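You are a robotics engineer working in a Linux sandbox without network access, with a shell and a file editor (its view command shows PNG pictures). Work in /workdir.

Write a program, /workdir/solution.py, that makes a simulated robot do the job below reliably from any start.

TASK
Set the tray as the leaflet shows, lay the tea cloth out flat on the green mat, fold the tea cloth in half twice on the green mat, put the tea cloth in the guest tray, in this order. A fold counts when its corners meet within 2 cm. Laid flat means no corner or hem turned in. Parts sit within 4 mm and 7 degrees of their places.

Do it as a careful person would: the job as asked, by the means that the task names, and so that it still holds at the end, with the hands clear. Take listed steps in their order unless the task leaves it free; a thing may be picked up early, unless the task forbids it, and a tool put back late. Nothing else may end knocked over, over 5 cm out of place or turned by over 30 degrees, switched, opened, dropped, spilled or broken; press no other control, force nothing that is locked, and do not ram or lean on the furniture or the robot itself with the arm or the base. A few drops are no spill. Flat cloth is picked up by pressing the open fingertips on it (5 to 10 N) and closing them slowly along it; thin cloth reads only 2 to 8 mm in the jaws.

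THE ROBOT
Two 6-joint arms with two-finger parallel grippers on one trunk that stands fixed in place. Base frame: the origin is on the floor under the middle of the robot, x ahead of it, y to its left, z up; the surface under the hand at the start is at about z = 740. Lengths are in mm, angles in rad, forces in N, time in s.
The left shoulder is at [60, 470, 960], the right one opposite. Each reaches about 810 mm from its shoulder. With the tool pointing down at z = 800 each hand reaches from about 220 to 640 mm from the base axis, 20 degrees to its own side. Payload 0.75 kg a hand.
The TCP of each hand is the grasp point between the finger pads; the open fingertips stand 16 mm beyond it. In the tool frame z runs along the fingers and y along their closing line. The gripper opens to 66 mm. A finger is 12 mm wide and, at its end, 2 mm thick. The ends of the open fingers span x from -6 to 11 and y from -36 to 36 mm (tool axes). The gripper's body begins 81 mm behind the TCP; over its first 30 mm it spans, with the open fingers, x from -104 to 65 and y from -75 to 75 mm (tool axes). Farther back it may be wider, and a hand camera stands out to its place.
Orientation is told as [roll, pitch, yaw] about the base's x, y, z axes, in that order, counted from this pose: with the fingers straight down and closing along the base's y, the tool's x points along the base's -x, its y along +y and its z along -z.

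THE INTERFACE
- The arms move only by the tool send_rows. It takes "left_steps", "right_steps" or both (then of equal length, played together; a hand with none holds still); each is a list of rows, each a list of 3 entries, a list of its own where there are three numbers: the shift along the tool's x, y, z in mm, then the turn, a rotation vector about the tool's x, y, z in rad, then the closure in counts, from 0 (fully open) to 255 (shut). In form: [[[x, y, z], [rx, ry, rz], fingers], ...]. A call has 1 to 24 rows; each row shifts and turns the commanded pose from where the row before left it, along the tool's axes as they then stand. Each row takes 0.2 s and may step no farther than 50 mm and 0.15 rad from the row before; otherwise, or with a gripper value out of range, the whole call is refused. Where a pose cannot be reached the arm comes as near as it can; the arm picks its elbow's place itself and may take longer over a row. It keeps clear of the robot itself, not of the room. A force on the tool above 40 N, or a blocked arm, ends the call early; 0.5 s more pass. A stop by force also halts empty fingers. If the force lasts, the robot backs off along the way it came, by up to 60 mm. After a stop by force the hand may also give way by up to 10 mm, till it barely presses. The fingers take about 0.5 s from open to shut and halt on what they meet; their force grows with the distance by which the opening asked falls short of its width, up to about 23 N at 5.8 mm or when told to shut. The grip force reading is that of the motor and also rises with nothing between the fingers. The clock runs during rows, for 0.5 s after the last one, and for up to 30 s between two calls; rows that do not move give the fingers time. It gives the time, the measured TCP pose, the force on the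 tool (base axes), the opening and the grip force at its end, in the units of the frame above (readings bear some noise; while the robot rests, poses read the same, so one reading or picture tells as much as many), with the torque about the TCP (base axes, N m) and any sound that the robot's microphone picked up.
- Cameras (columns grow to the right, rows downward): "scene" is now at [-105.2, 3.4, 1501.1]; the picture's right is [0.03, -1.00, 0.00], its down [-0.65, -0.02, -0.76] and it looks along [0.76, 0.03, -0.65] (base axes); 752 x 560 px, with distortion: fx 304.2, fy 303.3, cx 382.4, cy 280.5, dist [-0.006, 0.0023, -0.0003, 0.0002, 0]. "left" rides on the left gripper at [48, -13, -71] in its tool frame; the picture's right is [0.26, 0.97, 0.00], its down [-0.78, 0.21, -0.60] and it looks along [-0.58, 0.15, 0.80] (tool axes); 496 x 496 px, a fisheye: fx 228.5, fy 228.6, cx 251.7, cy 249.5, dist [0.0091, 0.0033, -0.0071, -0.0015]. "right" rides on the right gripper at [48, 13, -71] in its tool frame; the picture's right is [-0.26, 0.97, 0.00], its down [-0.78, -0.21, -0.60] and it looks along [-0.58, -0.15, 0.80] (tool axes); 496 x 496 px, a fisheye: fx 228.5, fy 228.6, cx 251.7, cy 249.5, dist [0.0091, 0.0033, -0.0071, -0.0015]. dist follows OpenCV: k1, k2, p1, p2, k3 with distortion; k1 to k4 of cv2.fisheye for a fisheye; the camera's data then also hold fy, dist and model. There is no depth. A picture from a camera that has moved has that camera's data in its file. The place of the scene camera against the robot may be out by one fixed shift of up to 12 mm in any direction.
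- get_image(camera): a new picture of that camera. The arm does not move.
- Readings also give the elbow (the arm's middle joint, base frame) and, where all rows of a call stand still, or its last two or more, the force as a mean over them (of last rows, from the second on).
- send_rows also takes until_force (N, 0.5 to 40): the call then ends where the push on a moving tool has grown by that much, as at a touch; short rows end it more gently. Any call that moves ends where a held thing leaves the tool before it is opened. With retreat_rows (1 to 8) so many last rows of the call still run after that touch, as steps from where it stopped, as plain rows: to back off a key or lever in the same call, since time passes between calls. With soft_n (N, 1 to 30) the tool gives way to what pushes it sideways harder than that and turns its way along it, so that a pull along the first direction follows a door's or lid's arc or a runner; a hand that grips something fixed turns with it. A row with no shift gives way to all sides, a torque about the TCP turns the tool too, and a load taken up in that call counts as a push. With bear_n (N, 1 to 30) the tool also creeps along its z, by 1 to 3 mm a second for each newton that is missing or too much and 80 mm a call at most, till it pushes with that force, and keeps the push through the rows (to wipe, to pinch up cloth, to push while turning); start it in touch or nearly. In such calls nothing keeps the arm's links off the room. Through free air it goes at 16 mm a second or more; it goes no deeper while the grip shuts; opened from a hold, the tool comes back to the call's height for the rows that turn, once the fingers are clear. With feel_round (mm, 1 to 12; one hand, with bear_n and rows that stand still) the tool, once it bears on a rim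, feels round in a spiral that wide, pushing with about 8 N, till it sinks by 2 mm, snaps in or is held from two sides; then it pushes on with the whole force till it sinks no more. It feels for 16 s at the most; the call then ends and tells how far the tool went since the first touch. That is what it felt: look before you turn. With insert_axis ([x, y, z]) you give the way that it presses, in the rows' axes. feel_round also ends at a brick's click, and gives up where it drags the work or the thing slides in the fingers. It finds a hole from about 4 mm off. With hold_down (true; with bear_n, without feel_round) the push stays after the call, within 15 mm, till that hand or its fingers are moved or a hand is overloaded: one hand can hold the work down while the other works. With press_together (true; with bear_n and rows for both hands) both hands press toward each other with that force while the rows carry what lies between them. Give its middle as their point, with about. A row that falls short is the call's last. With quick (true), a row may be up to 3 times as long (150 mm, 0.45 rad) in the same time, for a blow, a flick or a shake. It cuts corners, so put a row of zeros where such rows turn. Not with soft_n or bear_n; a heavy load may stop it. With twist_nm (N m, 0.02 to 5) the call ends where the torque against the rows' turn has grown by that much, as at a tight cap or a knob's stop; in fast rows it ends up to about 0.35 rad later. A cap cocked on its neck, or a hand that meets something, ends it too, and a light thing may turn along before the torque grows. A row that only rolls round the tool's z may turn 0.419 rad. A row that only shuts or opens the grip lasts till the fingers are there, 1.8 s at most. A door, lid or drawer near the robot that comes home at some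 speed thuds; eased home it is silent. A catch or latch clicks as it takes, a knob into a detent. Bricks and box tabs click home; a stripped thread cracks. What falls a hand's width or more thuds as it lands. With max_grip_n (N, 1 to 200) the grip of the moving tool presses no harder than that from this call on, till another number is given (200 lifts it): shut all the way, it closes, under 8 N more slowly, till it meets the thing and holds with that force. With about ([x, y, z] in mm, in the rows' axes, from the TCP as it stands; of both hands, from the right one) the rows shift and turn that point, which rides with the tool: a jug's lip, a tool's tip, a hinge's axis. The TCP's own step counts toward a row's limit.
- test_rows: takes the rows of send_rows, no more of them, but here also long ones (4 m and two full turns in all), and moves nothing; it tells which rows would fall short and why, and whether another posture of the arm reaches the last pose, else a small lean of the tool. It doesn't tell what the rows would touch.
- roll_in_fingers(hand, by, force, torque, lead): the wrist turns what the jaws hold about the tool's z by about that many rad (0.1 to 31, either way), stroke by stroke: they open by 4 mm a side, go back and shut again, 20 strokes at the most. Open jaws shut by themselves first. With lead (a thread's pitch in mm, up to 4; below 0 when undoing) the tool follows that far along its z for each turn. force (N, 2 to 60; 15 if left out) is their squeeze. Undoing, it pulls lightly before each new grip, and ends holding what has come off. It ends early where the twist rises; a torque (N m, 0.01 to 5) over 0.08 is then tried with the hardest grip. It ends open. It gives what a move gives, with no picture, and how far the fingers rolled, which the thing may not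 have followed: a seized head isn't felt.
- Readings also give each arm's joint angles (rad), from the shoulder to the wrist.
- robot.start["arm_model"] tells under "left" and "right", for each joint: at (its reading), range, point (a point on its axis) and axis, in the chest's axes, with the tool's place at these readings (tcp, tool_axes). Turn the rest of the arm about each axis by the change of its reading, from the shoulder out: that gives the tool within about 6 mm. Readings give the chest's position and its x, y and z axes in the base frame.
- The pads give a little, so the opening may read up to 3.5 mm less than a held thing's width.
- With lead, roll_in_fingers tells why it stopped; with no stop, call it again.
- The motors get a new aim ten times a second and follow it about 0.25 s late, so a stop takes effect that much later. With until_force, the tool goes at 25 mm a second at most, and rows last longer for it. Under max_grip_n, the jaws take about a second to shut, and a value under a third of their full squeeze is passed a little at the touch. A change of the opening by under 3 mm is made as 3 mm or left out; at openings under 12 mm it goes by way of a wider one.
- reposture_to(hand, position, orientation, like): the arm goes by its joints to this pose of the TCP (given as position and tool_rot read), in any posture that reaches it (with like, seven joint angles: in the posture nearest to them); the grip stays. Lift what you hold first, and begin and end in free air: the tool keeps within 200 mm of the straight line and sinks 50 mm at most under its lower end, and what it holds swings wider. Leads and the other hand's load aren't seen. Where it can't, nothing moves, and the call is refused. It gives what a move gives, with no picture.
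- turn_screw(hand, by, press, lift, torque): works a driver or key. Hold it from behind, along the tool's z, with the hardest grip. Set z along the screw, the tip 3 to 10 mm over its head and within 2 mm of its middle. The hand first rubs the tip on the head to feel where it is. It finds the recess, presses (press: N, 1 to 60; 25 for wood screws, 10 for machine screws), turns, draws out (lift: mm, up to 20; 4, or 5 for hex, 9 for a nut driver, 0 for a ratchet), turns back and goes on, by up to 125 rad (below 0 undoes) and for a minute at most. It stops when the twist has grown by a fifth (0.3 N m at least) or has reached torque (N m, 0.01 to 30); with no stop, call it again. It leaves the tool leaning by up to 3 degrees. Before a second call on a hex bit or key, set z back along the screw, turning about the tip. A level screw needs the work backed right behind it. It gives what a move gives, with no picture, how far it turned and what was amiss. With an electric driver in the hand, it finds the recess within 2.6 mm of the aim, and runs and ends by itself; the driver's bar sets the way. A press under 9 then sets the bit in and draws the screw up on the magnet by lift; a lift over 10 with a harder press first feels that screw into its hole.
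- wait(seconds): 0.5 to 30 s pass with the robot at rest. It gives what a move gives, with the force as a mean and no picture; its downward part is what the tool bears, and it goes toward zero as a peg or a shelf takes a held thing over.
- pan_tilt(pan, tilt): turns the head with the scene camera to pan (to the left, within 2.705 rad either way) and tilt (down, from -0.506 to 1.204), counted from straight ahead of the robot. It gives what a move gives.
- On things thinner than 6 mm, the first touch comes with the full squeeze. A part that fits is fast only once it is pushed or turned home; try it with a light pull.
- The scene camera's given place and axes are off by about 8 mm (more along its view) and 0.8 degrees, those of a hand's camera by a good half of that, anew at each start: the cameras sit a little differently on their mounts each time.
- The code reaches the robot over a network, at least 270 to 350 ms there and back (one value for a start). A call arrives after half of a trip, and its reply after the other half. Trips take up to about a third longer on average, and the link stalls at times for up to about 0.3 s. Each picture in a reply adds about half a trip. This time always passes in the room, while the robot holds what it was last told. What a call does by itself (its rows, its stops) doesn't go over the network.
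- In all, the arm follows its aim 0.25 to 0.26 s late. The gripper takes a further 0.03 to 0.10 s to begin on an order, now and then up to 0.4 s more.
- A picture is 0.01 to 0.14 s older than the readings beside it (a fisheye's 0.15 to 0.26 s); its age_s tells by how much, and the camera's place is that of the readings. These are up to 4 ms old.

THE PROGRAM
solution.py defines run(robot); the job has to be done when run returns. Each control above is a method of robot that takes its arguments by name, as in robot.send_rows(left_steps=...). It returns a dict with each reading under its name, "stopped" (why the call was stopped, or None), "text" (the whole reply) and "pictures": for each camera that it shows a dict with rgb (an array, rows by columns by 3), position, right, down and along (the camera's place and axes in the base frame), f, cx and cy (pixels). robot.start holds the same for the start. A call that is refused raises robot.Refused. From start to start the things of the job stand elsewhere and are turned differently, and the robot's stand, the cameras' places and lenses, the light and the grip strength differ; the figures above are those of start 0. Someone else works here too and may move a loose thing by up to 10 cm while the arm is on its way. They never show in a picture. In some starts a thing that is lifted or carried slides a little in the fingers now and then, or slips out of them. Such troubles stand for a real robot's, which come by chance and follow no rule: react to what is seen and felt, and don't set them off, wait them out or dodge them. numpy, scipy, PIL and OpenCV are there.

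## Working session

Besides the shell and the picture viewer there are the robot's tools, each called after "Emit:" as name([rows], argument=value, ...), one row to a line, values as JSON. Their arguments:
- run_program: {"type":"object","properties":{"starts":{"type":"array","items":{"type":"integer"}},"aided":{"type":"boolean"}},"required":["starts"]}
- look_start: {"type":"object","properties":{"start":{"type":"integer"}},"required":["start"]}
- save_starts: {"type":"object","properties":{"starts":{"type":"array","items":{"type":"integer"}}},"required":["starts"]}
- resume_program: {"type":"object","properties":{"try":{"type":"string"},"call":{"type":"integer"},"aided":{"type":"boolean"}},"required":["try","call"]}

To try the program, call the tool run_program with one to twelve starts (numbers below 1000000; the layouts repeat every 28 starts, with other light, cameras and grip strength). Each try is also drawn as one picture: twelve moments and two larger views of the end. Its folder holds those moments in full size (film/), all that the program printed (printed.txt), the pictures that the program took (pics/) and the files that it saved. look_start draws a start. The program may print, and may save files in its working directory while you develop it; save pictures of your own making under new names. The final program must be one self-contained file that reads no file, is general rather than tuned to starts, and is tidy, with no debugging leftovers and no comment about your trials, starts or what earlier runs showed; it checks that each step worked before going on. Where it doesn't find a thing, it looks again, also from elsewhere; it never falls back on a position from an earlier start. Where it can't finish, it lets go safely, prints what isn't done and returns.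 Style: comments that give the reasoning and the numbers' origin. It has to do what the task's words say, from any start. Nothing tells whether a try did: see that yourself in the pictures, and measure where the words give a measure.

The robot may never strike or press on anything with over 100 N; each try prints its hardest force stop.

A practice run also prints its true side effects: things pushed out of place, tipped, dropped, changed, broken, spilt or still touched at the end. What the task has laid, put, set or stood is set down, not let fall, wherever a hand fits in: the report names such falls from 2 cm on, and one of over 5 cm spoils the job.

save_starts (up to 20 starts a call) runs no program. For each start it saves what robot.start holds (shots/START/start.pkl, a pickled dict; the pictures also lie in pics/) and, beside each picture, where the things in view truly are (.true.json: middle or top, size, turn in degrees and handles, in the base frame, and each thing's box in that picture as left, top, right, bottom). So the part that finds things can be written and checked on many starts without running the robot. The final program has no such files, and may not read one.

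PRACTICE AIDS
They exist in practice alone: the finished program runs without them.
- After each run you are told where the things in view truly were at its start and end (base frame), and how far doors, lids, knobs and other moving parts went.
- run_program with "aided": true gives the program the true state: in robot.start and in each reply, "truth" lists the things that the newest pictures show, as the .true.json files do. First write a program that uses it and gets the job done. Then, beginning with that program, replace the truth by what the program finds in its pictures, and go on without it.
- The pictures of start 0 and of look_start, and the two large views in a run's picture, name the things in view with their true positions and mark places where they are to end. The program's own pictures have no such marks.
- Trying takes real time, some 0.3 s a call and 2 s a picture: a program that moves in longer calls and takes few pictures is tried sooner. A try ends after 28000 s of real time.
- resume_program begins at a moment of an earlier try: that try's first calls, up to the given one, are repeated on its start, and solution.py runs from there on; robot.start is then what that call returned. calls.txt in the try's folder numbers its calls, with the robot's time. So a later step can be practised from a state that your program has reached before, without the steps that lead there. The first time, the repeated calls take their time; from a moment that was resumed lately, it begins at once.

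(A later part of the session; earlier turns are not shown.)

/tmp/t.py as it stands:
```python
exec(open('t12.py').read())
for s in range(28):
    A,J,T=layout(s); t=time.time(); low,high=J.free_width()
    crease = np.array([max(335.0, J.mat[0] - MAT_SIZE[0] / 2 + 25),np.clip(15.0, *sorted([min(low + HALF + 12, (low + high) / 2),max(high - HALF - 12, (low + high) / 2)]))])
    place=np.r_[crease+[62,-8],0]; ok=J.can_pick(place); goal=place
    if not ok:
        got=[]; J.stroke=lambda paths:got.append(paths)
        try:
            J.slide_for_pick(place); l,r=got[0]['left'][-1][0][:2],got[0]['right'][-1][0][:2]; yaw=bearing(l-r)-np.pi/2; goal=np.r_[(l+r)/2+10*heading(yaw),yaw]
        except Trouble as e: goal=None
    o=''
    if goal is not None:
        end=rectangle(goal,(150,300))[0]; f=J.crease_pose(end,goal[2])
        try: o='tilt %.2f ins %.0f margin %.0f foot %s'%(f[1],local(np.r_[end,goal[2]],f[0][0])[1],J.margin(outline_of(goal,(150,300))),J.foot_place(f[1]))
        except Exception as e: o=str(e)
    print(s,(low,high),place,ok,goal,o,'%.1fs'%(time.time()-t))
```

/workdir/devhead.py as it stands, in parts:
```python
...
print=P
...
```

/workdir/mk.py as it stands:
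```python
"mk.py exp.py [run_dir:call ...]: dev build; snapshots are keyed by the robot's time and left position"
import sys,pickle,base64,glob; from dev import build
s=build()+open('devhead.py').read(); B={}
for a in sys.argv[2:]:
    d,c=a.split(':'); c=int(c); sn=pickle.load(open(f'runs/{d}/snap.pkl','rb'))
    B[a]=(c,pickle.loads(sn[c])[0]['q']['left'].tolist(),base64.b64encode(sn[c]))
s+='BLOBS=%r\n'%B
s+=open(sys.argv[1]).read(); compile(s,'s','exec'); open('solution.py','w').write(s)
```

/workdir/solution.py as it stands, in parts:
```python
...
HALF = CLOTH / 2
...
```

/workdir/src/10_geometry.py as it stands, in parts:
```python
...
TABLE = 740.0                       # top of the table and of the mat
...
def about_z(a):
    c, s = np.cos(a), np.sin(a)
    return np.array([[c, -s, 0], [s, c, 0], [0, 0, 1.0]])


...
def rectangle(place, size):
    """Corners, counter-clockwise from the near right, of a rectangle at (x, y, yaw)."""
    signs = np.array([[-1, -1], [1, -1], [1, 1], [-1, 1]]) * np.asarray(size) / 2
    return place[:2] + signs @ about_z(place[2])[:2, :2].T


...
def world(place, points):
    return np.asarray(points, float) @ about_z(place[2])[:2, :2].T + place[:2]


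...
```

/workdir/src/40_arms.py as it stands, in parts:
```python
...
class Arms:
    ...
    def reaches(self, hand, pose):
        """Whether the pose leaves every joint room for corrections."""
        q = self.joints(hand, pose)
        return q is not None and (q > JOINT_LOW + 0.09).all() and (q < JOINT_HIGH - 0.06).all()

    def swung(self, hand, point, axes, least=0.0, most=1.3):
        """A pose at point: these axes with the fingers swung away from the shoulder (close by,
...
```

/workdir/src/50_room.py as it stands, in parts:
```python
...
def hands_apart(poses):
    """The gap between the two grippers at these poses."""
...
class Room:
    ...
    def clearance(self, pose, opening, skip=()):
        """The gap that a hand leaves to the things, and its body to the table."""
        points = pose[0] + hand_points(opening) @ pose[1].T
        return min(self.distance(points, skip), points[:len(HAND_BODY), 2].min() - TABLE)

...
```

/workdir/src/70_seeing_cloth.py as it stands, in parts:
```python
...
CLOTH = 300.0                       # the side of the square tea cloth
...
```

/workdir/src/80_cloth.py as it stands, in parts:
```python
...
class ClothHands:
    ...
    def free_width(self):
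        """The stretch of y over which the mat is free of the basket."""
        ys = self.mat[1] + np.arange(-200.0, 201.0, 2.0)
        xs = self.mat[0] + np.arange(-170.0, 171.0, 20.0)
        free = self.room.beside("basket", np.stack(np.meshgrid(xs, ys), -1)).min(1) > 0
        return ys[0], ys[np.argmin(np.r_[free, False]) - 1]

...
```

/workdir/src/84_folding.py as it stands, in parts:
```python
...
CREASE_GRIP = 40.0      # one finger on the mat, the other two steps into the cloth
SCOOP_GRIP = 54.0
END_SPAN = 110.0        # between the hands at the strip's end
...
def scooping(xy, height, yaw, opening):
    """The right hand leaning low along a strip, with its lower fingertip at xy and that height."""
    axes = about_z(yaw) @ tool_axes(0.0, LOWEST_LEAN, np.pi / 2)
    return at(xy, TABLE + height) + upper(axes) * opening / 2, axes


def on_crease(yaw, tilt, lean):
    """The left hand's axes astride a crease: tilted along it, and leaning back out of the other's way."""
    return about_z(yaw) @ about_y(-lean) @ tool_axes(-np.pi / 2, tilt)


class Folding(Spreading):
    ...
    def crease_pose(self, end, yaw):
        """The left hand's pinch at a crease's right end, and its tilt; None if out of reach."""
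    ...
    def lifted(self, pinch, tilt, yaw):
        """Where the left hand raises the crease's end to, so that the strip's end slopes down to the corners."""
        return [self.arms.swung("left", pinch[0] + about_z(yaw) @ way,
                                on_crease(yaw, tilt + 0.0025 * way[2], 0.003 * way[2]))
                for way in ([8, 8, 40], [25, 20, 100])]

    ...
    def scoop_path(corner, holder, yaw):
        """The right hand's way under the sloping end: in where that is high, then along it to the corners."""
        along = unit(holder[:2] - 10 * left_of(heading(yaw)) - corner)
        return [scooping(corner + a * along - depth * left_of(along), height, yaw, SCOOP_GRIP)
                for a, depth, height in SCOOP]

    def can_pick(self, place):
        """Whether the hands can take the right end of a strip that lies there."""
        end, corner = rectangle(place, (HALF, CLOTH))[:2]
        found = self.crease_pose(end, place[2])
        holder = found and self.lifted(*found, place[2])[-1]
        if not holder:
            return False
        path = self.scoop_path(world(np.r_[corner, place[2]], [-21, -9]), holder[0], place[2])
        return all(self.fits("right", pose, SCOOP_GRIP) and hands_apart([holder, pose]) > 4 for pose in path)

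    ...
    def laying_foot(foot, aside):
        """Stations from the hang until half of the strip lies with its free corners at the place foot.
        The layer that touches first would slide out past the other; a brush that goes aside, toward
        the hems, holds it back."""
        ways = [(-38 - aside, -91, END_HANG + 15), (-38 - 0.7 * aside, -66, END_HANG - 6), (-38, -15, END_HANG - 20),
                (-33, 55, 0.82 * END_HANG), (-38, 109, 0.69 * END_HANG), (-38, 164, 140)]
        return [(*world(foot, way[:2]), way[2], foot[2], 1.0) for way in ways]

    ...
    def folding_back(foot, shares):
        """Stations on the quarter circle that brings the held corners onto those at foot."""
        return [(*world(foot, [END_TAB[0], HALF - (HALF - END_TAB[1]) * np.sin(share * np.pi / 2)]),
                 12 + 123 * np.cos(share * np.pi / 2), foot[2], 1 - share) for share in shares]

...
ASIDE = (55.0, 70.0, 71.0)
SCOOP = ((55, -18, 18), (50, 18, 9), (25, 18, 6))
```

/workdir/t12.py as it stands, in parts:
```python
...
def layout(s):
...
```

```bash
cd /workdir; cat src/82_spreading.py; cat t12.py; cat devhead.py; cat go.sh; cat exp/common2.py
```

```text
class Spreading(ClothHands):
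    """Gets the cloth out of its basket and flat on the mat. Each round looks at how it lies
    and does the one thing that helps most."""

    def spread(self):
        """Returns the flat cloth's outline."""
        tried, strokes, lack = [], 0, np.inf
        for _ in range(36):
            shape = self.survey()
            corners = shape.square()
            try:
                if corners:
                    before, lack = lack, self.lack_of(shape, corners)
                    if lack < 1:
                        return shape
                    # Strokes take out ripples. If they no longer help, a hem is tucked in.
                    strokes += 1 if lack < 0.8 * before else 2
                    if strokes < 9 and self.smooth(shape, corners, tried):
                        continue
                strokes, lack = 0, np.inf
                on_basket = (self.room.beside("basket", shape.outline) < 8).mean()
                pair = None if on_basket > 0.3 else self.best_pair(shape, tried, hems_only=on_basket > 0.03)
                if pair:
                    self.hang_and_lay(*pair)
                elif on_basket > 0.85:
                    self.out_of_basket(shape, tried)
                else:
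                    self.draw_out(shape, tried, on_basket > 0.03)
            except Trouble as trouble:
                self.recover(trouble)
        raise Trouble("the tea cloth would not lie flat")

    def recover(self, trouble):
        """After a slip or a stop: set down what is still held, and free the hands."""
        print("trying again:", trouble)
        holding = [hand for hand in HANDS if self.holds(hand)]
        for hand in holding:
            point, axes = self.arms.pose(hand)
            top = max([TABLE] + [thing[2] for name, thing in self.room.things.items()
                                 if name != "leaflet" and self.room.beside(name, point) < 25])
            pose = self.arms.swung(hand, at(point, min(point[2], top + 15)), tool_axes(yaw_of(axes)), most=0.8)
            if pose and self.room.clearance(pose, 32.0) > 2:
                self.arms.move({hand: pose}, 14)
            self.let_go([hand])
        self.let_go([hand for hand in HANDS if hand not in holding] or HANDS)

    @staticmethod
    def repeats(tried, points):
        """How often these spots have been tried already."""
        return sum(np.shape(old) == np.shape(points) and norm(old - points).max() < 20 for old in tried)

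    # ---- onto the mat

    def out_of_basket(self, shape, tried):
        """Draw the cloth onto the mat by the smoother of its two corners on that side."""
        hand = "left"
        over = self.arms.reaching(hand, at(shape.place[:2], BASKET_FLOOR + 5))
        shape = over and self.close_up({hand: over}, 190.0, 340.0)[hand]
        if shape is None:
            raise Trouble("the tea cloth was not found in its basket")
        options = []
        box = rectangle(shape.place, shape.size)
        for corner, before, after in zip(box, np.roll(box, 1, 0), np.roll(box, -1, 0)):
            inward = unit(unit(before - corner) + unit(after - corner))
            spot = corner + 50 * inward
            patch = spot + np.mgrid[-16:17:2, -16:17:2].reshape(2, -1).T
            rough = np.log(shape.view.colours(at(patch, shape.z))[:, 0] + 5).std()
            # Facing outward, the hand can tilt toward the mat later.
            pose = at(spot, BASKET_FLOOR), tool_axes(bearing(-inward))
            if self.arms.reaches(hand, pose):
                options.append((rough + (inward[1] < 0) + 2 * self.repeats(tried, spot), pose, inward))
        if not options:
            raise Trouble("the basket is out of reach")
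        _, pose, inward = min(options, key=lambda option: option[0])
        tried.append(pose[0][:2])
        if self.pinch({hand: pose}, WIDE_GRIP, lift=45.0):
            raise Trouble("the tea cloth could not be pinched in its basket")
        self.drag(hand, self.mat[:2] + [-20, -20], inward)

    def drag(self, hand, goal, inward):
        """Draw a held corner to goal, or as far as the hand reaches, with the cloth trailing."""
        point, axes = self.arms.pose(hand)
        way = goal - point[:2]
        axes = tool_axes(yaw_of(axes) + np.clip(wrap(bearing(-way) - bearing(inward)), -1.2, 1.2))
        for share in np.arange(1, 0.1, -0.05):
            end = point[:2] + share * way
            path = [self.arms.swung(hand, at(xy, z), axes)
                    for xy, z in ((end - 0.3 * share * way, max(point[2], TABLE + 15)), (end, TABLE + 12))]
            if all(path) and self.touching(hand, end, yaw_of(axes), 50.0):
                self.arms.move({hand: path}, 12)
                return self.unpinch([hand], 50.0)
        raise Trouble("there is no room to draw the tea cloth out")

    def draw_out(self, shape, tried, from_basket):
        """Draw the cloth by one corner: away from the basket, or else toward the mat's far or near side."""
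        options = []
        for corner in shape.corners:
            if from_basket:
                goal = self.mat[:2] + [40, -165]
            else:
                goal = np.array([self.mat[0] + 150 * np.sign(self.mat[0] - shape.place[0]), np.mean(self.free_width())])
            for hand in HANDS:
                for pose in self.corner_poses(hand, shape, corner)[:1]:
                    behind = (shape.place[:2] - corner.tip) @ unit(goal - shape.place[:2])
                    cost = behind + 40 * corner.angle + 0.3 * norm(goal - SHOULDER[hand][:2])
                    options.append((cost + 100 * self.repeats(tried, corner.tip), hand, corner, pose, goal))
        if not options:
            raise Trouble("no corner of the tea cloth is within reach")
        _, hand, corner, pose, goal = min(options, key=lambda option: option[0])
        tried.append(corner.tip)
        self.pinch_corners({hand: corner}, {hand: pose})
        self.drag(hand, goal, corner.inward)

    # ---- opening it by its own weight

    def best_pair(self, shape, tried, hems_only):
        """The two corners most likely to be the ends of one hem, by hand; the pinches there;
        whether the cloth then trails away from the robot; and whether a hem was seen."""
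        options = []
        for first in shape.corners:
            for second in shape.corners:
                line = first.tip - second.tip
                # Going counter-clockwise from first to second, the bulk of the cloth lies to the left.
                if norm(line) < 140 or (shape.outline.mean(0) - first.tip) @ left_of(line) > 0:
                    continue
                hem = shape.hem(first, second)
                merit = sum(abs(c.striped) + (0.85 < c.angle < 1.7) - (c.angle > 2) for c in (first, second))
                merit += 1.5 * hem + norm(line) / 300 - 1.5 * self.repeats(tried, np.array([first.tip, second.tip]))
                for away in (True, False):
                    across = unit(line)[1] * (1 if away else -1)
                    if across > -0.3 and (hem or not hems_only):
                        options.append((merit + 0.8 * away + 0.3 * across, first, second, away, hem))
        for _, first, second, away, hem in sorted(options, key=lambda option: -option[0])[:12]:
            corners = dict(zip(HANDS, (first, second) if away else (second, first)))
            lefts, rights = (self.corner_poses(hand, shape, corners[hand]) for hand in HANDS)
            for i, j in sorted(np.ndindex(len(lefts), len(rights)), key=sum):
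                poses = {"left": lefts[i], "right": rights[j]}
                if hands_apart([lefts[i], rights[j]]) > 15 \
                        and self.hanging_route(Pair(self.arms, self.room, poses, upright=True), away, hem):
                    tried.append(np.array([first.tip, second.tip]))
                    return corners, poses, away, hem
        return None

    def hanging_route(self, pair, away, hem):
        """The stations up into the air and those down onto the mat, or None if out of reach.
        The cloth is laid the way round that it was picked up; otherwise the held hem tucks in."""
        low, high = self.free_width()
        y = np.clip(0.0, *sorted([min(low + 185, (low + high) / 2), max(high - 185, (low + high) / 2)]))
        turned = wrap(np.pi / 2 - pair.start[3])
        # The pinches sit 27 mm from the hem and gather 40 mm more; an unknown hold may hang longer.
        length = CLOTH - 67 if hem else CLOTH - 30
        way = 1 if away else -1
        end = pair.station([self.mat[0] - 130 * way, y], TABLE + 12, turned)
        for ahead in np.arange(190.0, 90.0, -15.0):
            start = pair.station([self.mat[0] + ahead * way, y], TABLE + length + 60, turned)
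            up = rising(pair.start, np.r_[(start[:2] + end[:2]) / 2, start[2:]])
            down = np.r_[[start], laying(start, end, length)]
            clear = self.room.beside("leaflet", start[:2] + np.array([[0, -150], [0, 150]])).min() > 15
            if clear and pair.paths(np.r_[up, down]):
                return up, down
        return None

    def hang_and_lay(self, corners, poses, away, hem):
        """Lift the cloth by two corners, so that it falls open, and lay it down again."""
        insets = self.pinch_corners(corners, poses)
        pair = Pair(self.arms, self.room, {hand: self.arms.pose(hand) for hand in HANDS}, upright=True)
        route = self.hanging_route(pair, away, hem)
        if route is None:
            raise Trouble("the tea cloth can't be lifted from where it is held")
        up, down = route
        pair.go(up, STEADY)
        # Each pinch has gathered the hem as far as its inner fingertip.
        taut = CLOTH - (sum(insets.values()) + CORNER_GRIP) / np.sqrt(2) if hem else 340.0
        if taut > pair.start[4] + 5:
            pair.go([np.r_[up[-1, :4], taut]], 5, until_force=7.0)
            down[:, 4] = norm(self.arms.pose("left")[0] - self.arms.pose("right")[0])
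        pair.go(down[:2], 14)
        self.arms.grip(HANDS, [0] * 4)      # the swinging dies away
        pair.go(down[2:], 12)
        self.unpinch(HANDS, 50.0)

    # ---- smoothing

    def goal_of(self, tips):
        """The place nearest to the present one at which the whole square is on the mat."""
        place = square_place(tips)
        low, high = self.free_width()
        most = np.clip((high - low - CLOTH - 16) / CLOTH, 0.0, 0.12)
        yaw = self.mat[2] + np.clip(place[2] - self.mat[2], -most, most)
        half = CLOTH / 2 * (1 + abs(yaw - self.mat[2])) + 14
        room = max(MAT_SIZE[0] / 2 - half, 0), max((high - low) / 2 - half, 0)
        middle = np.array([self.mat[0], (low + high) / 2])
        return np.r_[middle + np.clip(place[:2] - middle, np.negative(room), room), yaw]

    def lack_of(self, shape, corners):
        """Below 1 if the cloth lies flat on the mat. Flat, the outline measures 97 % of the
        square, and its tips come within 8 mm of the square's; a turned-in hem takes 7 % or more."""
        tips = np.array([corner.tip for corner in corners])
        askew = norm(tips - rectangle(square_place(tips), (CLOTH, CLOTH))).max()
        astray = norm(rectangle(square_place(tips), (CLOTH, CLOTH)) - rectangle(self.goal_of(tips), (CLOTH, CLOTH))).max()
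        return max(askew / 9, astray / 11, (0.97 - shape.area / CLOTH ** 2) / 0.025)

    def smooth(self, shape, corners, tried):
        """Stroke two corners outward to where they belong. Returns whether that could be done."""
        tips = np.array([corner.tip for corner in corners])
        goal = self.goal_of(tips)
        shift = goal[:2] - tips.mean(0)
        outward = unit(rectangle(goal, (1, 1)) - goal[:2])
        ways = rectangle(goal, (CLOTH, CLOTH)) - tips
        # Cloth can be pulled but not pushed, and the soft joints give 4 mm.
        ways += outward * (4 + np.maximum(-(ways * outward).sum(1, keepdims=True), 0))
        starts = np.array([shape.inside(tip, -way, 20.0) for tip, way in zip(tips, outward)])
        options = []
        for left, right in ((3, 1), (2, 0), (3, 0), (2, 1)):
            diagonal = abs(left - right) == 2
            merit = norm(ways[[left, right]]).sum() * (1 if diagonal else 0.7)
            options.append((merit, {"left": (starts[left], ways[left]), "right": (starts[right], ways[right])}))
        if norm(shift) > 20:
            # It has to move as a whole: by the middle of the hem that goes ahead.
            middles = (tips + np.roll(tips, -1, 0)) / 2
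            middle = middles[np.argmax(middles @ shift)]
            start = shape.inside(middle, unit(tips.mean(0) - middle), 20.0)
            options += [(3 * norm(shift) + SIDE[hand] * start[1] / 100, {hand: (start, 1.1 * shift)}) for hand in HANDS]
        for _, strokes in sorted(options, key=lambda option: -option[0]):
            paths = {hand: self.stroking(hand, [start, start + way]) for hand, (start, way) in strokes.items()}
            if all(paths.values()):
                self.stroke(paths)
                return True
        return False
import sys,json,time; import dev
S=dev.ns(); globals().update({k:v for k,v in S.__dict__.items() if k[:2]!='__'}); np.set_printoptions(precision=2,suppress=True,linewidth=200)
def layout(s):
    T={}
    for c in ['scene','left','right']:
        for t in json.load(open(f'shots/{s}/pics/000_{c}.true.json'))['things']: T.setdefault(t['name'],t)
    mat=np.r_[T['green mat']['top'][:2],0.]; tray=mat+[-5,-330,0]
    A=Arms.__new__(Arms); A.calibration=Calibration(mat,tray); room=Room(); room.put('tray',tray,TRAY_SIZE,TRAY_TOP)
    b=T.get('bamboo basket',{'centre':[437,230,0],'yaw':-90}); room.put('basket',np.r_[b['centre'][:2],np.radians(b['yaw']+90)],BASKET_SIZE,BASKET_TOP,25.)
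    room.put('mug',np.r_[tray[:2]+[103,-50],0],(60,60),860.,30.); room.put('bowl',np.r_[tray[:2]+[103,50],0],(60,60),780.,30.)
    return A,Cloth(A,room),T

# ---- dev harness
import pickle as _pk, sys as _sys, time as _time, traceback as _tb, base64 as _b64
np.set_printoptions(precision=1,suppress=True,linewidth=220)
LOG=[]; _OUT=[]
def P(*a):
    _OUT.append('[%d] '%(len(LOG)-1+OFFSET[0])+' '.join(('%.2f'%x if isinstance(x,float) else str(x)) for x in a))
OFFSET=[0]
class Rec:
    def __init__(s,robot): s._r=robot; s.start=robot.start; s.Refused=robot.Refused; LOG.append(('start',None,robot.start))
    def __getattr__(s,n):
        def f(**k):
            r=getattr(s._r,n)(**k); LOG.append((n,k,r))
            if r.get('stopped'): P('STOP',r['stopped'][:110])
            for l in r['text'].split('\n'):
                if 'reach' in l or 'sound' in l or 'short' in l: P('TEXT',l[:160])
            return r
        return f
def truth(name,arms=None):
    for n,k,r in LOG[::-1]:
        for t in r.get('truth') or []:
            if t['name']==name: return t
def tomine(arms,p):
    m=np.array(truth('green mat')['top'],float); p=np.array(p,float)
    return at(world(arms.calibration.value['mat'],p[...,:2]-m[:2]),p[...,2])
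SNAP={}
def snap(arms,**extra):
    d={k:v for k,v in arms.__dict__.items() if k not in('robot','reply','calibration')}
    SNAP[len(LOG)-1+OFFSET[0]]=_pk.dumps((d,arms.calibration.value,dict(extra,gain=arms.calibration.gain))); P('SNAP')
def restore(robot,blob):
    d,v,extra=_pk.loads(_b64.b64decode(blob)); a=Arms.__new__(Arms); a.__dict__.update(d); a.robot=robot
    a.calibration=Calibration(v['mat'],v['tray']); a.calibration.value=v; a.calibration.gain=extra.get('gain',{}); return a,extra
def harness(f):
    def go(robot):
        t=_time.time()
        try: f(Rec(robot))
        except Exception: P(_tb.format_exc())
        finally:
            P('real',_time.time()-t); open('out.txt','w').write('\n'.join(_OUT)+'\n'); _pk.dump(LOG,open('log.pkl','wb')); _pk.dump(SNAP,open('snap.pkl','wb'))
    return go
def cl(A,tag=''):
    A.look('scene'); t=truth('tea cloth'); P('CLOTH',tag,np.array(t['own_corners']).astype(int).tolist(),t['lies_open'],t['top_z'],{k:v for k,v in t.items() if k not in('name','centre','corners','top_z','own_corners','lies_open')}); return tomine(A,t['own_corners'])
def err(A,h,pose,tag=''): p,R=A.pose(h); P(tag,h,'err',p-pose[0],np.degrees(turn_of(R@pose[1].T)),'F',A.force[h],'w',A.opening[h],A.reply[h+'_grasp_force'],A.reply['time'])

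def resume(robot):
    "the snapshot whose left joints are those of robot.start"
    st=robot.start
    if 'left_position' not in st: st=robot.wait(seconds=0.5); OFFSET[1:]=[1]
    a=Arms.__new__(Arms); a.q={}; a.opening={}; a.force={}; a._read(st)
    k=min(BLOBS,key=lambda k:abs(np.array(BLOBS[k][1])-a.q['left']).max()); OFFSET[0]=BLOBS[k][0]; P('RESUME',k)
    A,extra=restore(robot,BLOBS[k][2]); A._read(st); return A,extra
def sides_of(c): c=np.array(c,float)[:,:2]; return norm(c-np.roll(c,-1,0)).round().astype(int).tolist()
def gaps():
    c=np.array(truth('tea cloth')['own_corners'],float); d=[norm(c[i,:2]-c[j,:2]) for i,j in ((0,1),(3,2),(0,3),(1,2),(0,2),(1,3))]
    return np.round(d).astype(int).tolist()
def traced(name):
    def f(self,*a,**k):
        P('>',name,*[x for x in a if isinstance(x,(bool,str,Trouble,np.bool_))],*[{h:c.tip.round().tolist() for h,c in x.items()} for x in a if isinstance(x,dict) and isinstance(list(x.values())[0],Corner)],*([{h:(p[0][0][:2].round().tolist(),(p[1][0]-p[0][0])[:2].round().tolist()) for h,p in a[0].items()}] if name=='stroke' else []))
        self.last=name; return getattr(Cloth,name)(self,*a,**k)
    return f
class Dev(Cloth):
    last='in'
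    def survey(J):
        s=Cloth.survey(J); t=truth('tea cloth'); LOG[-1][1]['survey']=J.last[:6]; c=s.square()
        P('SURVEY',J.last,'t',int(J.arms.reply['time']),'area %.2f'%(s.area/9e4),'lack %.1f'%J.lack_of(s,c) if c else 'box %d %d'%tuple(s.size),t['lies_open'],t['top_z'],np.array(t['own_corners']).astype(int).tolist(),gaps()); snap(J.arms,things=J.room.things); return s
    def bear_down(J,poses,force):
        r=Cloth.bear_down(J,poses,force); A=J.arms
        if J.last[:6] in('first_','second','into_t','out_of'):
            P('press',*[(h[0],'x %.1f y %.1f z %.1f roll %.1f tilt %.0f F %.0f up %.0f'%(*((A.pose(h)[0]-p)@R)[:2],(A.pose(h)[0]-p)[2],np.degrees(A.pose(h)[1][2,1]),np.degrees(np.arccos(-R[2,2])),A.force[h][2],r[h])) for h,(p,R) in poses.items()])
        return r
    def pinch(J,poses,opening,**k):
        if J.last[:6]=='first_':
            C=tomine(J.arms,truth('tea cloth')['own_corners']); P('aim off',[round(float((C[np.argsort(norm(C-p))[:2]].mean(0)-p)@R[:,1]),1) for p,R in poses.values()])
        r=Cloth.pinch(J,poses,opening,**k); P('pinched',[J.arms.opening[h] for h in poses]); return r
    def fold(J,poses,crease,turned,way):
        P('fold',{h[0]:p[0][:2].round().tolist() for h,p in poses.items()},'crease',crease.round(),'turn %.2f'%turned,'way',way); Cloth.fold(J,poses,crease,turned,way)
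for n in ('recover','out_of_basket','draw_out','hang_and_lay','stroke','first_fold','second_fold','into_tray'): setattr(Dev,n,traced(n))
def job(A,extra={}):
    room=Room(); room.put('tray',A.calibration.value['tray'],TRAY_SIZE,TRAY_TOP); room.things.update(extra.get('things',{})); return Dev(A,room)
print=P
def st(A,tag,pics=False):
    A.look('scene'); LOG[-1][1]['survey']=tag; t=truth('tea cloth'); c=tomine(A,t['own_corners']); ps=[A.pose(h)[0] for h in HANDS]
    P(tag,'tips',np.round(ps).astype(int).tolist(),'w',[A.opening[h] for h in HANDS],'C',c.round().astype(int).tolist(),gaps()[:4],t['top_z'])
    if pics: A.look('left'); A.look('right')
    return c
#!/bin/bash
# go.sh exp.py 'PARAMS' snaps...
f=$1; p=$2; shift 2; (echo "$p"; cat $f) > /tmp/cur.py; python3 mk.py /tmp/cur.py "$@"
def tc(A,tag,pics=()):
    A.look('scene'); LOG[-1][1]['survey']=tag; t=truth('tea cloth'); C=tomine(A,t['own_corners'])
    P(tag,[A.pose(h)[0].round().astype(int).tolist() for h in HANDS],[A.opening[h] for h in HANDS],C.round().astype(int).tolist(),gaps()[:4],t['top_z'])
    for h in pics: A.look(h)
    return C
def scoop_axes(yaw,tilt):
    "fingers swung toward yaw, closing in that plane; camera on the right of yaw... "
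    return tool_axes(yaw-np.pi/2,tilt,yaw)
def scoop_pose(xy,z,yaw,tilt,w):
    R=scoop_axes(yaw,tilt); up=R[:,1]*np.sign(R[2,1]); return at(xy,z)+up*w/2,R
```

```bash
cd /workdir; cat exp/f1.py; cat exp/e53.py; cat dev.py
```

```text
def fold1(A,J):
    s=J.survey()
    right, left = s.halving(heading(s.place[2]), (INSET, INSET)); b=heading(s.place[2])*-BIAS; right=right+b; left=left+b
    span=norm(left-right); mid=(left+right)/2; a0=bearing(left-right); e=unit(left-right)
    for off in PRE:
        if off: ps={'left':J.touching('left',mid+off*e,bearing(e),FOLD_GRIP,-.35),'right':J.touching('right',mid-off*e,bearing(-e),FOLD_GRIP,-.35)}; P(hands_apart(list(ps.values())))
        else: ps={'right':J.touching('right',mid,bearing(e),FOLD_GRIP,0.)}
        J.last='first_'; J.pinch(ps,FOLD_GRIP,lift=12.); tc(A,'pre',list(ps)); A.grip(list(ps),[20.]); J.back_off(list(ps)); J.survey(); tc(A,'pre2')
    poses = {"left": J.touching("left", left, bearing(right - left), FOLD_GRIP),"right": J.touching("right", right, bearing(left - right), FOLD_GRIP)}
    J.last='first_'; J.pinch(poses,FOLD_GRIP)
    def go(pts,v=12,sp=0,**k):
        ps={h:[(at(np.array([x,y])+SIDE[h]*(span+sp)/2*heading(a),TABLE+z),about_z(a-np.pi/2)@about_y(-lean)@about_z(np.pi/2-a0)@poses[h][1]) for x,y,z,a,lean in pts] for h in HANDS}
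        A.move(ps,v,**k)
    q=np.pi/2; L=FOLD_HANG
    go([(*mid,80,a0,0),(*mid,165,a0,0),(XC+L+50,YC,165,q,.6),(XC+L+50,YC,175,q,LEAN)],sp=TAUT); A.grip(HANDS,[0]*4); tc(A,'hang1',HANDS); P(A.force)
    d=laying(np.array([XC+L+50,YC,0,q,LEAN]),np.array([XC+30,YC,18,q,LOW]),L-6)
    d[:,4]=np.interp(d[:,2],(18,60,150),(LOW,LOW+.25,LEAN))
    go([tuple(r) for r in d]+[(XC+22,YC,ZEND+1,q,LOW),(XC,YC,ZEND,q,LOW)],10,sp=TAUT); tc(A,'laid',HANDS); P(A.force)
    ps={h:A.pose(h) for h in HANDS}
    A.move({h:(p+R[:,1]*np.sign(R[2,1])*7,R) for h,(p,R) in ps.items()},4,opening=14.); A.grip(HANDS,[14.])
    A.move({h:[(p+R[:,1]*np.sign(R[2,1])*7-d*R[:,2]+up*UP,R) for d,up in ((30,-8),(50,10),(60,60))] for h,(p,R) in ps.items()},8)
    s=J.survey(); tc(A,'one'); return s
def foldB(A,J,s):
    C=tc(A,'start')
    held=np.argsort(C[:,1])[:2]; foot=np.argsort(C[:,1])[2:]
    O=C[held].mean(0)[:2]; u=unit(C[foot].mean(0)[:2]-O); v=-left_of(u)
    P1=O-KIN*v+INS*u
    pl=J.touching("left",P1,bearing(-u),40.,.4); pl=(at(P1,pl[0][2]),pl[1])
    J.come_over({'left':(pl[0]+30*UP,pl[1])},40.); J.bear_down({'left':pl},4.)
    A.glide(['left'],np.linspace(40,14,6)[1:]); A.grip(['left'],[0,0]); tc(A,'gripped',['left'])
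    look=scoop_pose(O-45*v-50*u,TABLE+28,bearing(u),TILT,W)
    J.come_over({'right':look},W)
    A.move({'left':[A.swung('left',pl[0]+z*UP+at(a*v+z*.2*u,0),about_y(-.3*z/LIFT)@turn([-.25*z/LIFT,0,0])@pl[1]) for z,a in ((40,8),(LIFT,25))]},SLOW); C=tc(A,'lift',['right'])
    O=C[held].mean(0)[:2]; e=unit(A.pose('left')[0][:2]-INS*u-O); n=-left_of(e); n*=np.sign(n@u); P('edge',O,e)
    path=[scoop_pose(O+a*e+d*n,TABLE+z,bearing(u),TILT,W) for a,d,z in ((35,-20,14),(35,-12,2),(35,DEPTH,2),(D,DEPTH,4))]; P('room',[round(J.room.clearance(p,W)) for p in path])
    A.move({'right':path},SLOW); C=tc(A,'under',['right'])
    end=scoop_pose(O+D*e+DEPTH*n,TABLE+4,bearing(u),TILT,12.)
    A.move({'right':end},4,opening=(W,12.)); A.grip(['right'],[0,0]); C=tc(A,'shut',HANDS)
    p,R=A.pose('right'); P('in hand',((C[held]-p)@R).round().tolist())
    snap(A,things=J.room.things,O=O,u=u,held=held,foot=foot)
    RK=pl[1]; X=450; L=272
    def both(X,y,z,th,span=SPAN,dy=0):
        d=np.array([0,-np.cos(th),np.sin(th)]); ps=np.array([X,y,TABLE+z]); pk=ps-[span,-dy,0]-DS*d; s=th/1.57
        return {'right':A.swung('right',ps,scoop_axes(np.pi/2,.73-SR*s)),'left':A.swung('left',pk,about_y(-.15*(1-s))@turn([-.25*(1-s)*(z>60)-ROT*s,0,0])@RK)}
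    def go(pts,v=12):
        ps=[both(*p) for p in pts]; A.move({h:[p[h] for p in ps] for h in HANDS},v)
    go([(X-15,-115,70,.4,SPAN-10),(X,-115,140,1.1),(X,-100,220,1.57),(X,-80,L+25,1.57)])
    go([(X,-110,L+25,1.57),(X,YF-50,L+15,1.57)]); A.grip(HANDS,[0]*5); tc(A,'hang',HANDS)
    go([(X,YF-20,L-5,1.57),(X,YF+40,L-20,1.57),(X,YF+100,L*.82,1.57),(X,YF+150,L*.69,1.57),(X,YF+205,140,1.57)]); C=tc(A,'top',['right'])
    p,R=A.pose('right'); P('in hand',((C[held]-p)@R).round().tolist())
    snap(A,things=J.room.things,O=O,u=u,held=held,foot=foot)
    f=C[foot].mean(0); end=f[:2]+[-22,28]; cy=f[1]+150
    go([(X+(end[0]-X)*min(1,a/60),cy+(end[1]-cy)*np.sin(np.radians(a)),12+(135-12)*np.cos(np.radians(a)),1.57*(1-a/90)) for a in (0,20,40,55,70,80,90)],8); C=tc(A,'arc',['right'])
    A.grip(HANDS,[24.]); J.back_off(HANDS); J.survey(); tc(A,'two')
@harness
def run(robot):
    A,x=resume(robot); J=job(A,x); s=J.survey(); C=tc(A,'start'); h='right'
    v=heading(s.place[2]); u=left_of(v); mid=s.place[:2]-OFF*u
    spot=s.inside(mid-75*v,v,INS2); P('box',s.place,s.size,spot)
    pose=J.touching(h,spot,bearing(-u),W2,-0.2)
    J.come_over({h:(pose[0]+35*UP,pose[1])},W2); J.bear_down({h:pose},6.); tc(A,'on',[h])
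    A.glide([h],np.linspace(W2,14,7)[1:]); A.grip([h],[0,0]); tc(A,'gripped',[h])
    A.move({h:(pose[0]+25*UP,pose[1])},SLOW); tc(A,'up',[h])
    box=world(J.tray,[-47,0]); end=box+[-OFF,-52]; y0=bearing(-u)
    def at_(xy,z,turned,lean):
        return (at(xy,TABLE+z),turn([lean,0,0])@tool_axes(y0+turned,-.2*(1-turned/1.57)))
    T=np.pi/2+J.tray[2]-(y0+np.pi/2); P(T,box)
    path=[at_(spot+[0,-40],35,.4*T,0),at_(spot+[15,-90],45,.8*T,.2),at_([box[0],box[1]+140],55,T,.45)]
    P([A.reaches(h,p) for p in path]); A.move({h:path},10); tc(A,'turned',[h])
    path=[at_(box+[0,60],60,T,.6),at_(box+[0,-10],45,T,.72),at_(end,22,T,.72)]
    P([A.reaches(h,p) for p in path],[J.room.clearance(p,14) for p in path]); A.move({h:path},10); tc(A,'in',[h])
    p,R=A.pose(h); up=R[:,1]*np.sign(R[2,1])
    A.move({h:(p+7*up,R)},4,opening=14.); A.grip([h],[14.]); A.move({h:[(p+7*up-d*R[:,2]+z*UP,R) for d,z in ((30,-8),(50,10),(60,60))]},8); tc(A,'free',[h])
    A.park(); tc(A,'end'); P(gaps(),truth('guest tray'))
import sys,glob,pickle,numpy as np
def build(mods=None):
    fs=sorted(glob.glob('/workdir/src/*.py'))
    return ''.join(open(f).read() for f in fs if mods is None or int(f.split('/')[-1][:2])<=mods)
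def ns(mods=None):
    import types
    m=types.ModuleType('sol'); sys.modules['sol']=m; exec(compile(build(mods),'sol','exec'),m.__dict__); return m
```

```bash
cd /workdir; cat > /tmp/t2.py <<'EOF'
exec(open('t12.py').read())
A,J,T=layout(22); print(J.mat,J.free_width())
for place in ([397,7,0],[397,-30,0],[397,-55,0],[380,-30,-.3]):
    place=np.array(place,float)
    end, corner = rectangle(place, (HALF, CLOTH))[:2]
    t=time.time(); found = J.crease_pose(end, place[2]); print(place,'found',found and (found[0][0],found[1]),time.time()-t)
    if not found: continue
    t=time.time(); holder = J.lifted(*found, place[2])[-1]; print('holder',holder and holder[0],time.time()-t)
    if not holder: continue
    path = J.scoop_path(world(np.r_[corner, place[2]], [-21, -9]), holder[0], place[2])
    t=time.time()
    for p in path: print(p[0],A.reaches('right',p),J.room.clearance(p,SCOOP_GRIP),hands_apart([holder,p]))
    print(time.time()-t)
t=time.time()
for foot in ([485,-100,0],[485,-80,0],[470,-100,0]):
    foot=np.array(foot,float)
    for stn in J.laying_foot(foot,70.)+J.folding_back(foot+[10,0,0],(0.5,1)):
        x,y,height,yaw,hang=stn; tilt=.4
        point = np.array([x, y, TABLE + height])
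        beside = about_z(yaw) @ [-END_SPAN, -12 * np.cos(hang * np.pi / 2), 12 * np.sin(hang * np.pi / 2)]
        poses = [A.swung("left", point + beside, on_crease(yaw, tilt + 0.9 * hang, 0.15 * (1 - hang))),A.swung("right", point, scooping(point, 0, yaw, 0)[1])]
        print(np.array(stn),[p is not None for p in poses],all(poses) and (round(hands_apart(poses)),[round(J.room.clearance(p,0.)) for p in poses]))
print(time.time()-t)
EOF
timeout 100 python3 -u /tmp/t2.py 2>&1
```

```text
[465.  30.   0.] (np.float64(-170.0), np.float64(230.0))
[397.   7.   0.] found (array([ 333.  , -136.89,  743.27]), np.float64(0.52)) 0.0015485286712646484
holder [ 358.   -116.89  843.27] 0.0004208087921142578
[ 393.21 -134.92  776.01] True 13.441569208128868 22.21823044147739
[ 407.42 -101.47  767.01] True 19.643057638577147 -5.735717457128899
[ 431.56 -107.99  764.01] True 13.351894518973467 15.564940580268107
0.0039408206939697266
[397. -30.   0.] found (array([ 333.  , -172.67,  744.32]), np.float64(0.8399999999999999)) 0.0016922950744628906
holder [ 358.   -152.67  844.32] 0.000335693359375
[ 393.18 -171.22  776.01] True 3.9601774087367403 28.895891558821383
[ 407.8  -137.94  767.01] True 7.31236495402743 -0.8631786259577012
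[ 431.85 -144.75  764.01] True 3.6138527593499816 17.875815907767727
0.003831148147583008
[397. -55.   0.] found None 0.007910966873168945
[380.  -30.   -0.3] found (array([ 276.34, -148.55,  743.27]), np.float64(0.52)) 0.0011115074157714844
holder [ 306.13 -136.83  843.27] 0.0003509521484375
[ 334.44 -164.46  776.01] True 3.9601774087367403 22.21823044147738
[ 357.9  -136.7   767.01] True 7.31236495402743 -5.735717457128914
[ 379.03 -150.06  764.01] True -0.6285100640889141 15.564940580268068
0.0039331912994384766
[ 377. -191.  287.    0.    1.] [True, True] (61, [153, 176])
[ 398. -166.  266.    0.    1.] [True, True] (61, [132, 155])
[ 447. -115.  252.    0.    1.] [True, True] (61, [139, 141])
[452.   -45.   223.04   0.     1.  ] [True, True] (61, [126, 147])
[447.     9.   187.68   0.     1.  ] [True, True] (61, [91, 156])
[447.  64. 140.   0.   1.] [True, True] (61, [90, 145])
[468.   -31.32  98.97   0.     0.5 ] [True, True] (28, [103, 81])
[468. -65.  12.   0.   0.] [True, True] (15, [49, 17])
[ 377. -171.  287.    0.    1.] [True, True] (61, [153, 176])
[ 398. -146.  266.    0.    1.] [True, True] (61, [132, 155])
[447. -95. 252.   0.   1.] [True, True] (61, [139, 141])
[452.   -25.   223.04   0.     1.  ] [True, True] (61, [126, 165])
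[447.    29.   187.68   0.     1.  ] [True, True] (61, [91, 156])
[447.  84. 140.   0.   1.] [True, True] (61, [86, 149])
[468.   -11.32  98.97   0.     0.5 ] [True, True] (28, [103, 91])
[468. -45.  12.   0.   0.] [True, True] (15, [49, 21])
[ 362. -191.  287.    0.    1.] [True, True] (61, [153, 176])
[ 383. -166.  266.    0.    1.] [True, True] (61, [132, 155])
[ 432. -115.  252.    0.    1.] [True, True] (61, [124, 141])
[437.   -45.   223.04   0.     1.  ] [True, True] (61, [123, 153])
[432.     9.   187.68   0.     1.  ] [True, True] (61, [91, 156])
[432.  64. 140.   0.   1.] [True, True] (61, [75, 145])
[453.   -31.32  98.97   0.     0.5 ] [True, True] (28, [90, 89])
[453. -65.  12.   0.   0.] [True, True] (15, [49, 17])
0.04960203170776367
```

```bash
cd /workdir; python3 - <<'EOF'
import re
f='src/84_folding.py'; s=open(f).read()
s=s.replace("SCOOP_GRIP = 54.0","SCOOP_GRIP = 44.0")
s=s.replace("SCOOP = ((55, -18, 18), (50, 18, 9), (25, 18, 6))","SCOOP = ((38, -18, 16), (38, -6, 4), (38, 18, 3), (25, 18, 4))")
s=s.replace("hands_apart([holder, pose]) > 4 for pose in path","hands_apart([holder, pose]) > 0 for pose in path")
open(f,'w').write(s)
EOF
timeout 400 python3 -u /tmp/t.py 2>&1 | sed -u 's/np.float64//g'
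```

```text
0 ((-170.0), (210.0)) [397.   7.   0.] True [397.   7.   0.] tilt 0.52 ins 6 margin 27 foot [ 480. -105.    0.] 0.0s
1 ((-270.0), (130.0)) [397. -40.   0.] True [397. -40.   0.] tilt 0.84 ins 17 margin 20 foot [ 480. -105.    0.] 0.0s
2 ((-120.0), (190.0)) [397.  27.   0.] False [415.   40.   -0.9] tilt 0.40 ins 6 margin 8 foot [490. -75.   0.] 0.5s
3 ((-270.0), (124.0)) [397. -46.   0.] True [397. -46.   0.] tilt 0.80 ins 27 margin 21 foot [ 480. -105.    0.] 0.1s
4 ((-270.0), (130.0)) [397. -40.   0.] True [397. -40.   0.] tilt 0.84 ins 17 margin 20 foot [ 480. -105.    0.] 0.1s
5 ((-270.0), (102.0)) [397. -68.   0.] False [446.42 -31.76  -0.92] tilt 0.40 ins 6 margin 7 foot [ 480. -105.    0.] 4.7s
6 ((-170.0), (158.0)) [397. -12.   0.] False [395.  -0.   0.] tilt 0.56 ins 6 margin 8 foot [ 480. -105.    0.] 0.5s
7 ((-270.0), (128.0)) [412. -42.   0.] False [405. -30.   0.] tilt 0.76 ins 17 margin 5 foot [ 500. -105.    0.] 6.8s
8 ((-270.0), (44.0)) [ 397. -121.    0.] False [456.28 -31.66  -1.02] tilt 0.40 ins 6 margin 14 foot [ 480. -125.    0.] 1.9s
9 ((-170.0), (222.0)) [397.   7.   0.] True [397.   7.   0.] tilt 0.52 ins 6 margin 27 foot [ 480. -105.    0.] 0.0s
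10 ((-170.0), (156.0)) [397. -14.   0.] False [395.  -0.   0.] tilt 0.56 ins 6 margin 7 foot [ 480. -105.    0.] 0.5s
11 ((-270.0), (112.0)) [397. -58.   0.] False [375. -50.   0.] tilt 0.84 ins 17 margin 11 foot [ 480. -105.    0.] 0.7s
12 ((-270.0), (96.0)) [397. -74.   0.] False [446.42 -31.77  -0.92] tilt 0.40 ins 6 margin 7 foot [ 480. -105.    0.] 4.1s
13 ((-270.0), (130.0)) [397. -40.   0.] True [397. -40.   0.] tilt 0.84 ins 17 margin 20 foot [ 480. -105.    0.] 0.1s
14 ((-270.0), (130.0)) [397. -40.   0.] True [397. -40.   0.] tilt 0.84 ins 17 margin 20 foot [ 480. -105.    0.] 0.1s
15 ((-320.0), (80.0)) [397. -90.   0.] False [355. -60.   0.] tilt 0.84 ins 17 margin -10 foot [ 490. -105.    0.] 7.5s
16 ((-170.0), (184.0)) [397.   7.   0.] True [397.   7.   0.] tilt 0.52 ins 6 margin 27 foot [ 480. -105.    0.] 0.0s
17 ((-220.0), (160.0)) [397. -10.   0.] True [397. -10.   0.] tilt 0.64 ins 7 margin 22 foot [ 480. -105.    0.] 0.0s
18 ((-170.0), (230.0)) [397.   7.   0.] True [397.   7.   0.] tilt 0.52 ins 6 margin 27 foot [ 480. -105.    0.] 0.0s
19 ((-270.0), (82.0)) [397. -88.   0.] False [446.4  -31.78  -0.92] tilt 0.40 ins 6 margin 7 foot [ 480. -105.    0.] 2.9s
20 ((-270.0), (130.0)) [397. -40.   0.] True [397. -40.   0.] tilt 0.84 ins 17 margin 20 foot [ 480. -105.    0.] 0.0s
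21 ((-270.0), (130.0)) [397. -40.   0.] True [397. -40.   0.] tilt 0.84 ins 17 margin 20 foot [ 480. -105.    0.] 0.0s
22 ((-170.0), (230.0)) [397.   7.   0.] True [397.   7.   0.] tilt 0.52 ins 6 margin 27 foot [ 480. -105.    0.] 0.0s
23 ((-370.0), (-24.0)) [ 397. -194.    0.] False None  20.2s
24 ((-270.0), (64.0)) [ 397. -106.    0.] False [456.3  -31.65  -1.02] tilt 0.40 ins 6 margin 13 foot [ 480. -105.    0.] 2.6s
25 ((-320.0), (56.0)) [ 397. -114.    0.] False [446.19 -51.57  -1.12] tilt 0.40 ins 6 margin -9 foot [ 490. -115.    0.] 15.1s
26 ((-270.0), (130.0)) [397. -40.   0.] True [397. -40.   0.] tilt 0.84 ins 17 margin 20 foot [ 480. -105.    0.] 0.1s
27 ((-270.0), (106.0)) [397. -64.   0.] False [375. -50.   0.] tilt 0.84 ins 17 margin 8 foot [ 480. -105.    0.] 0.8s
```

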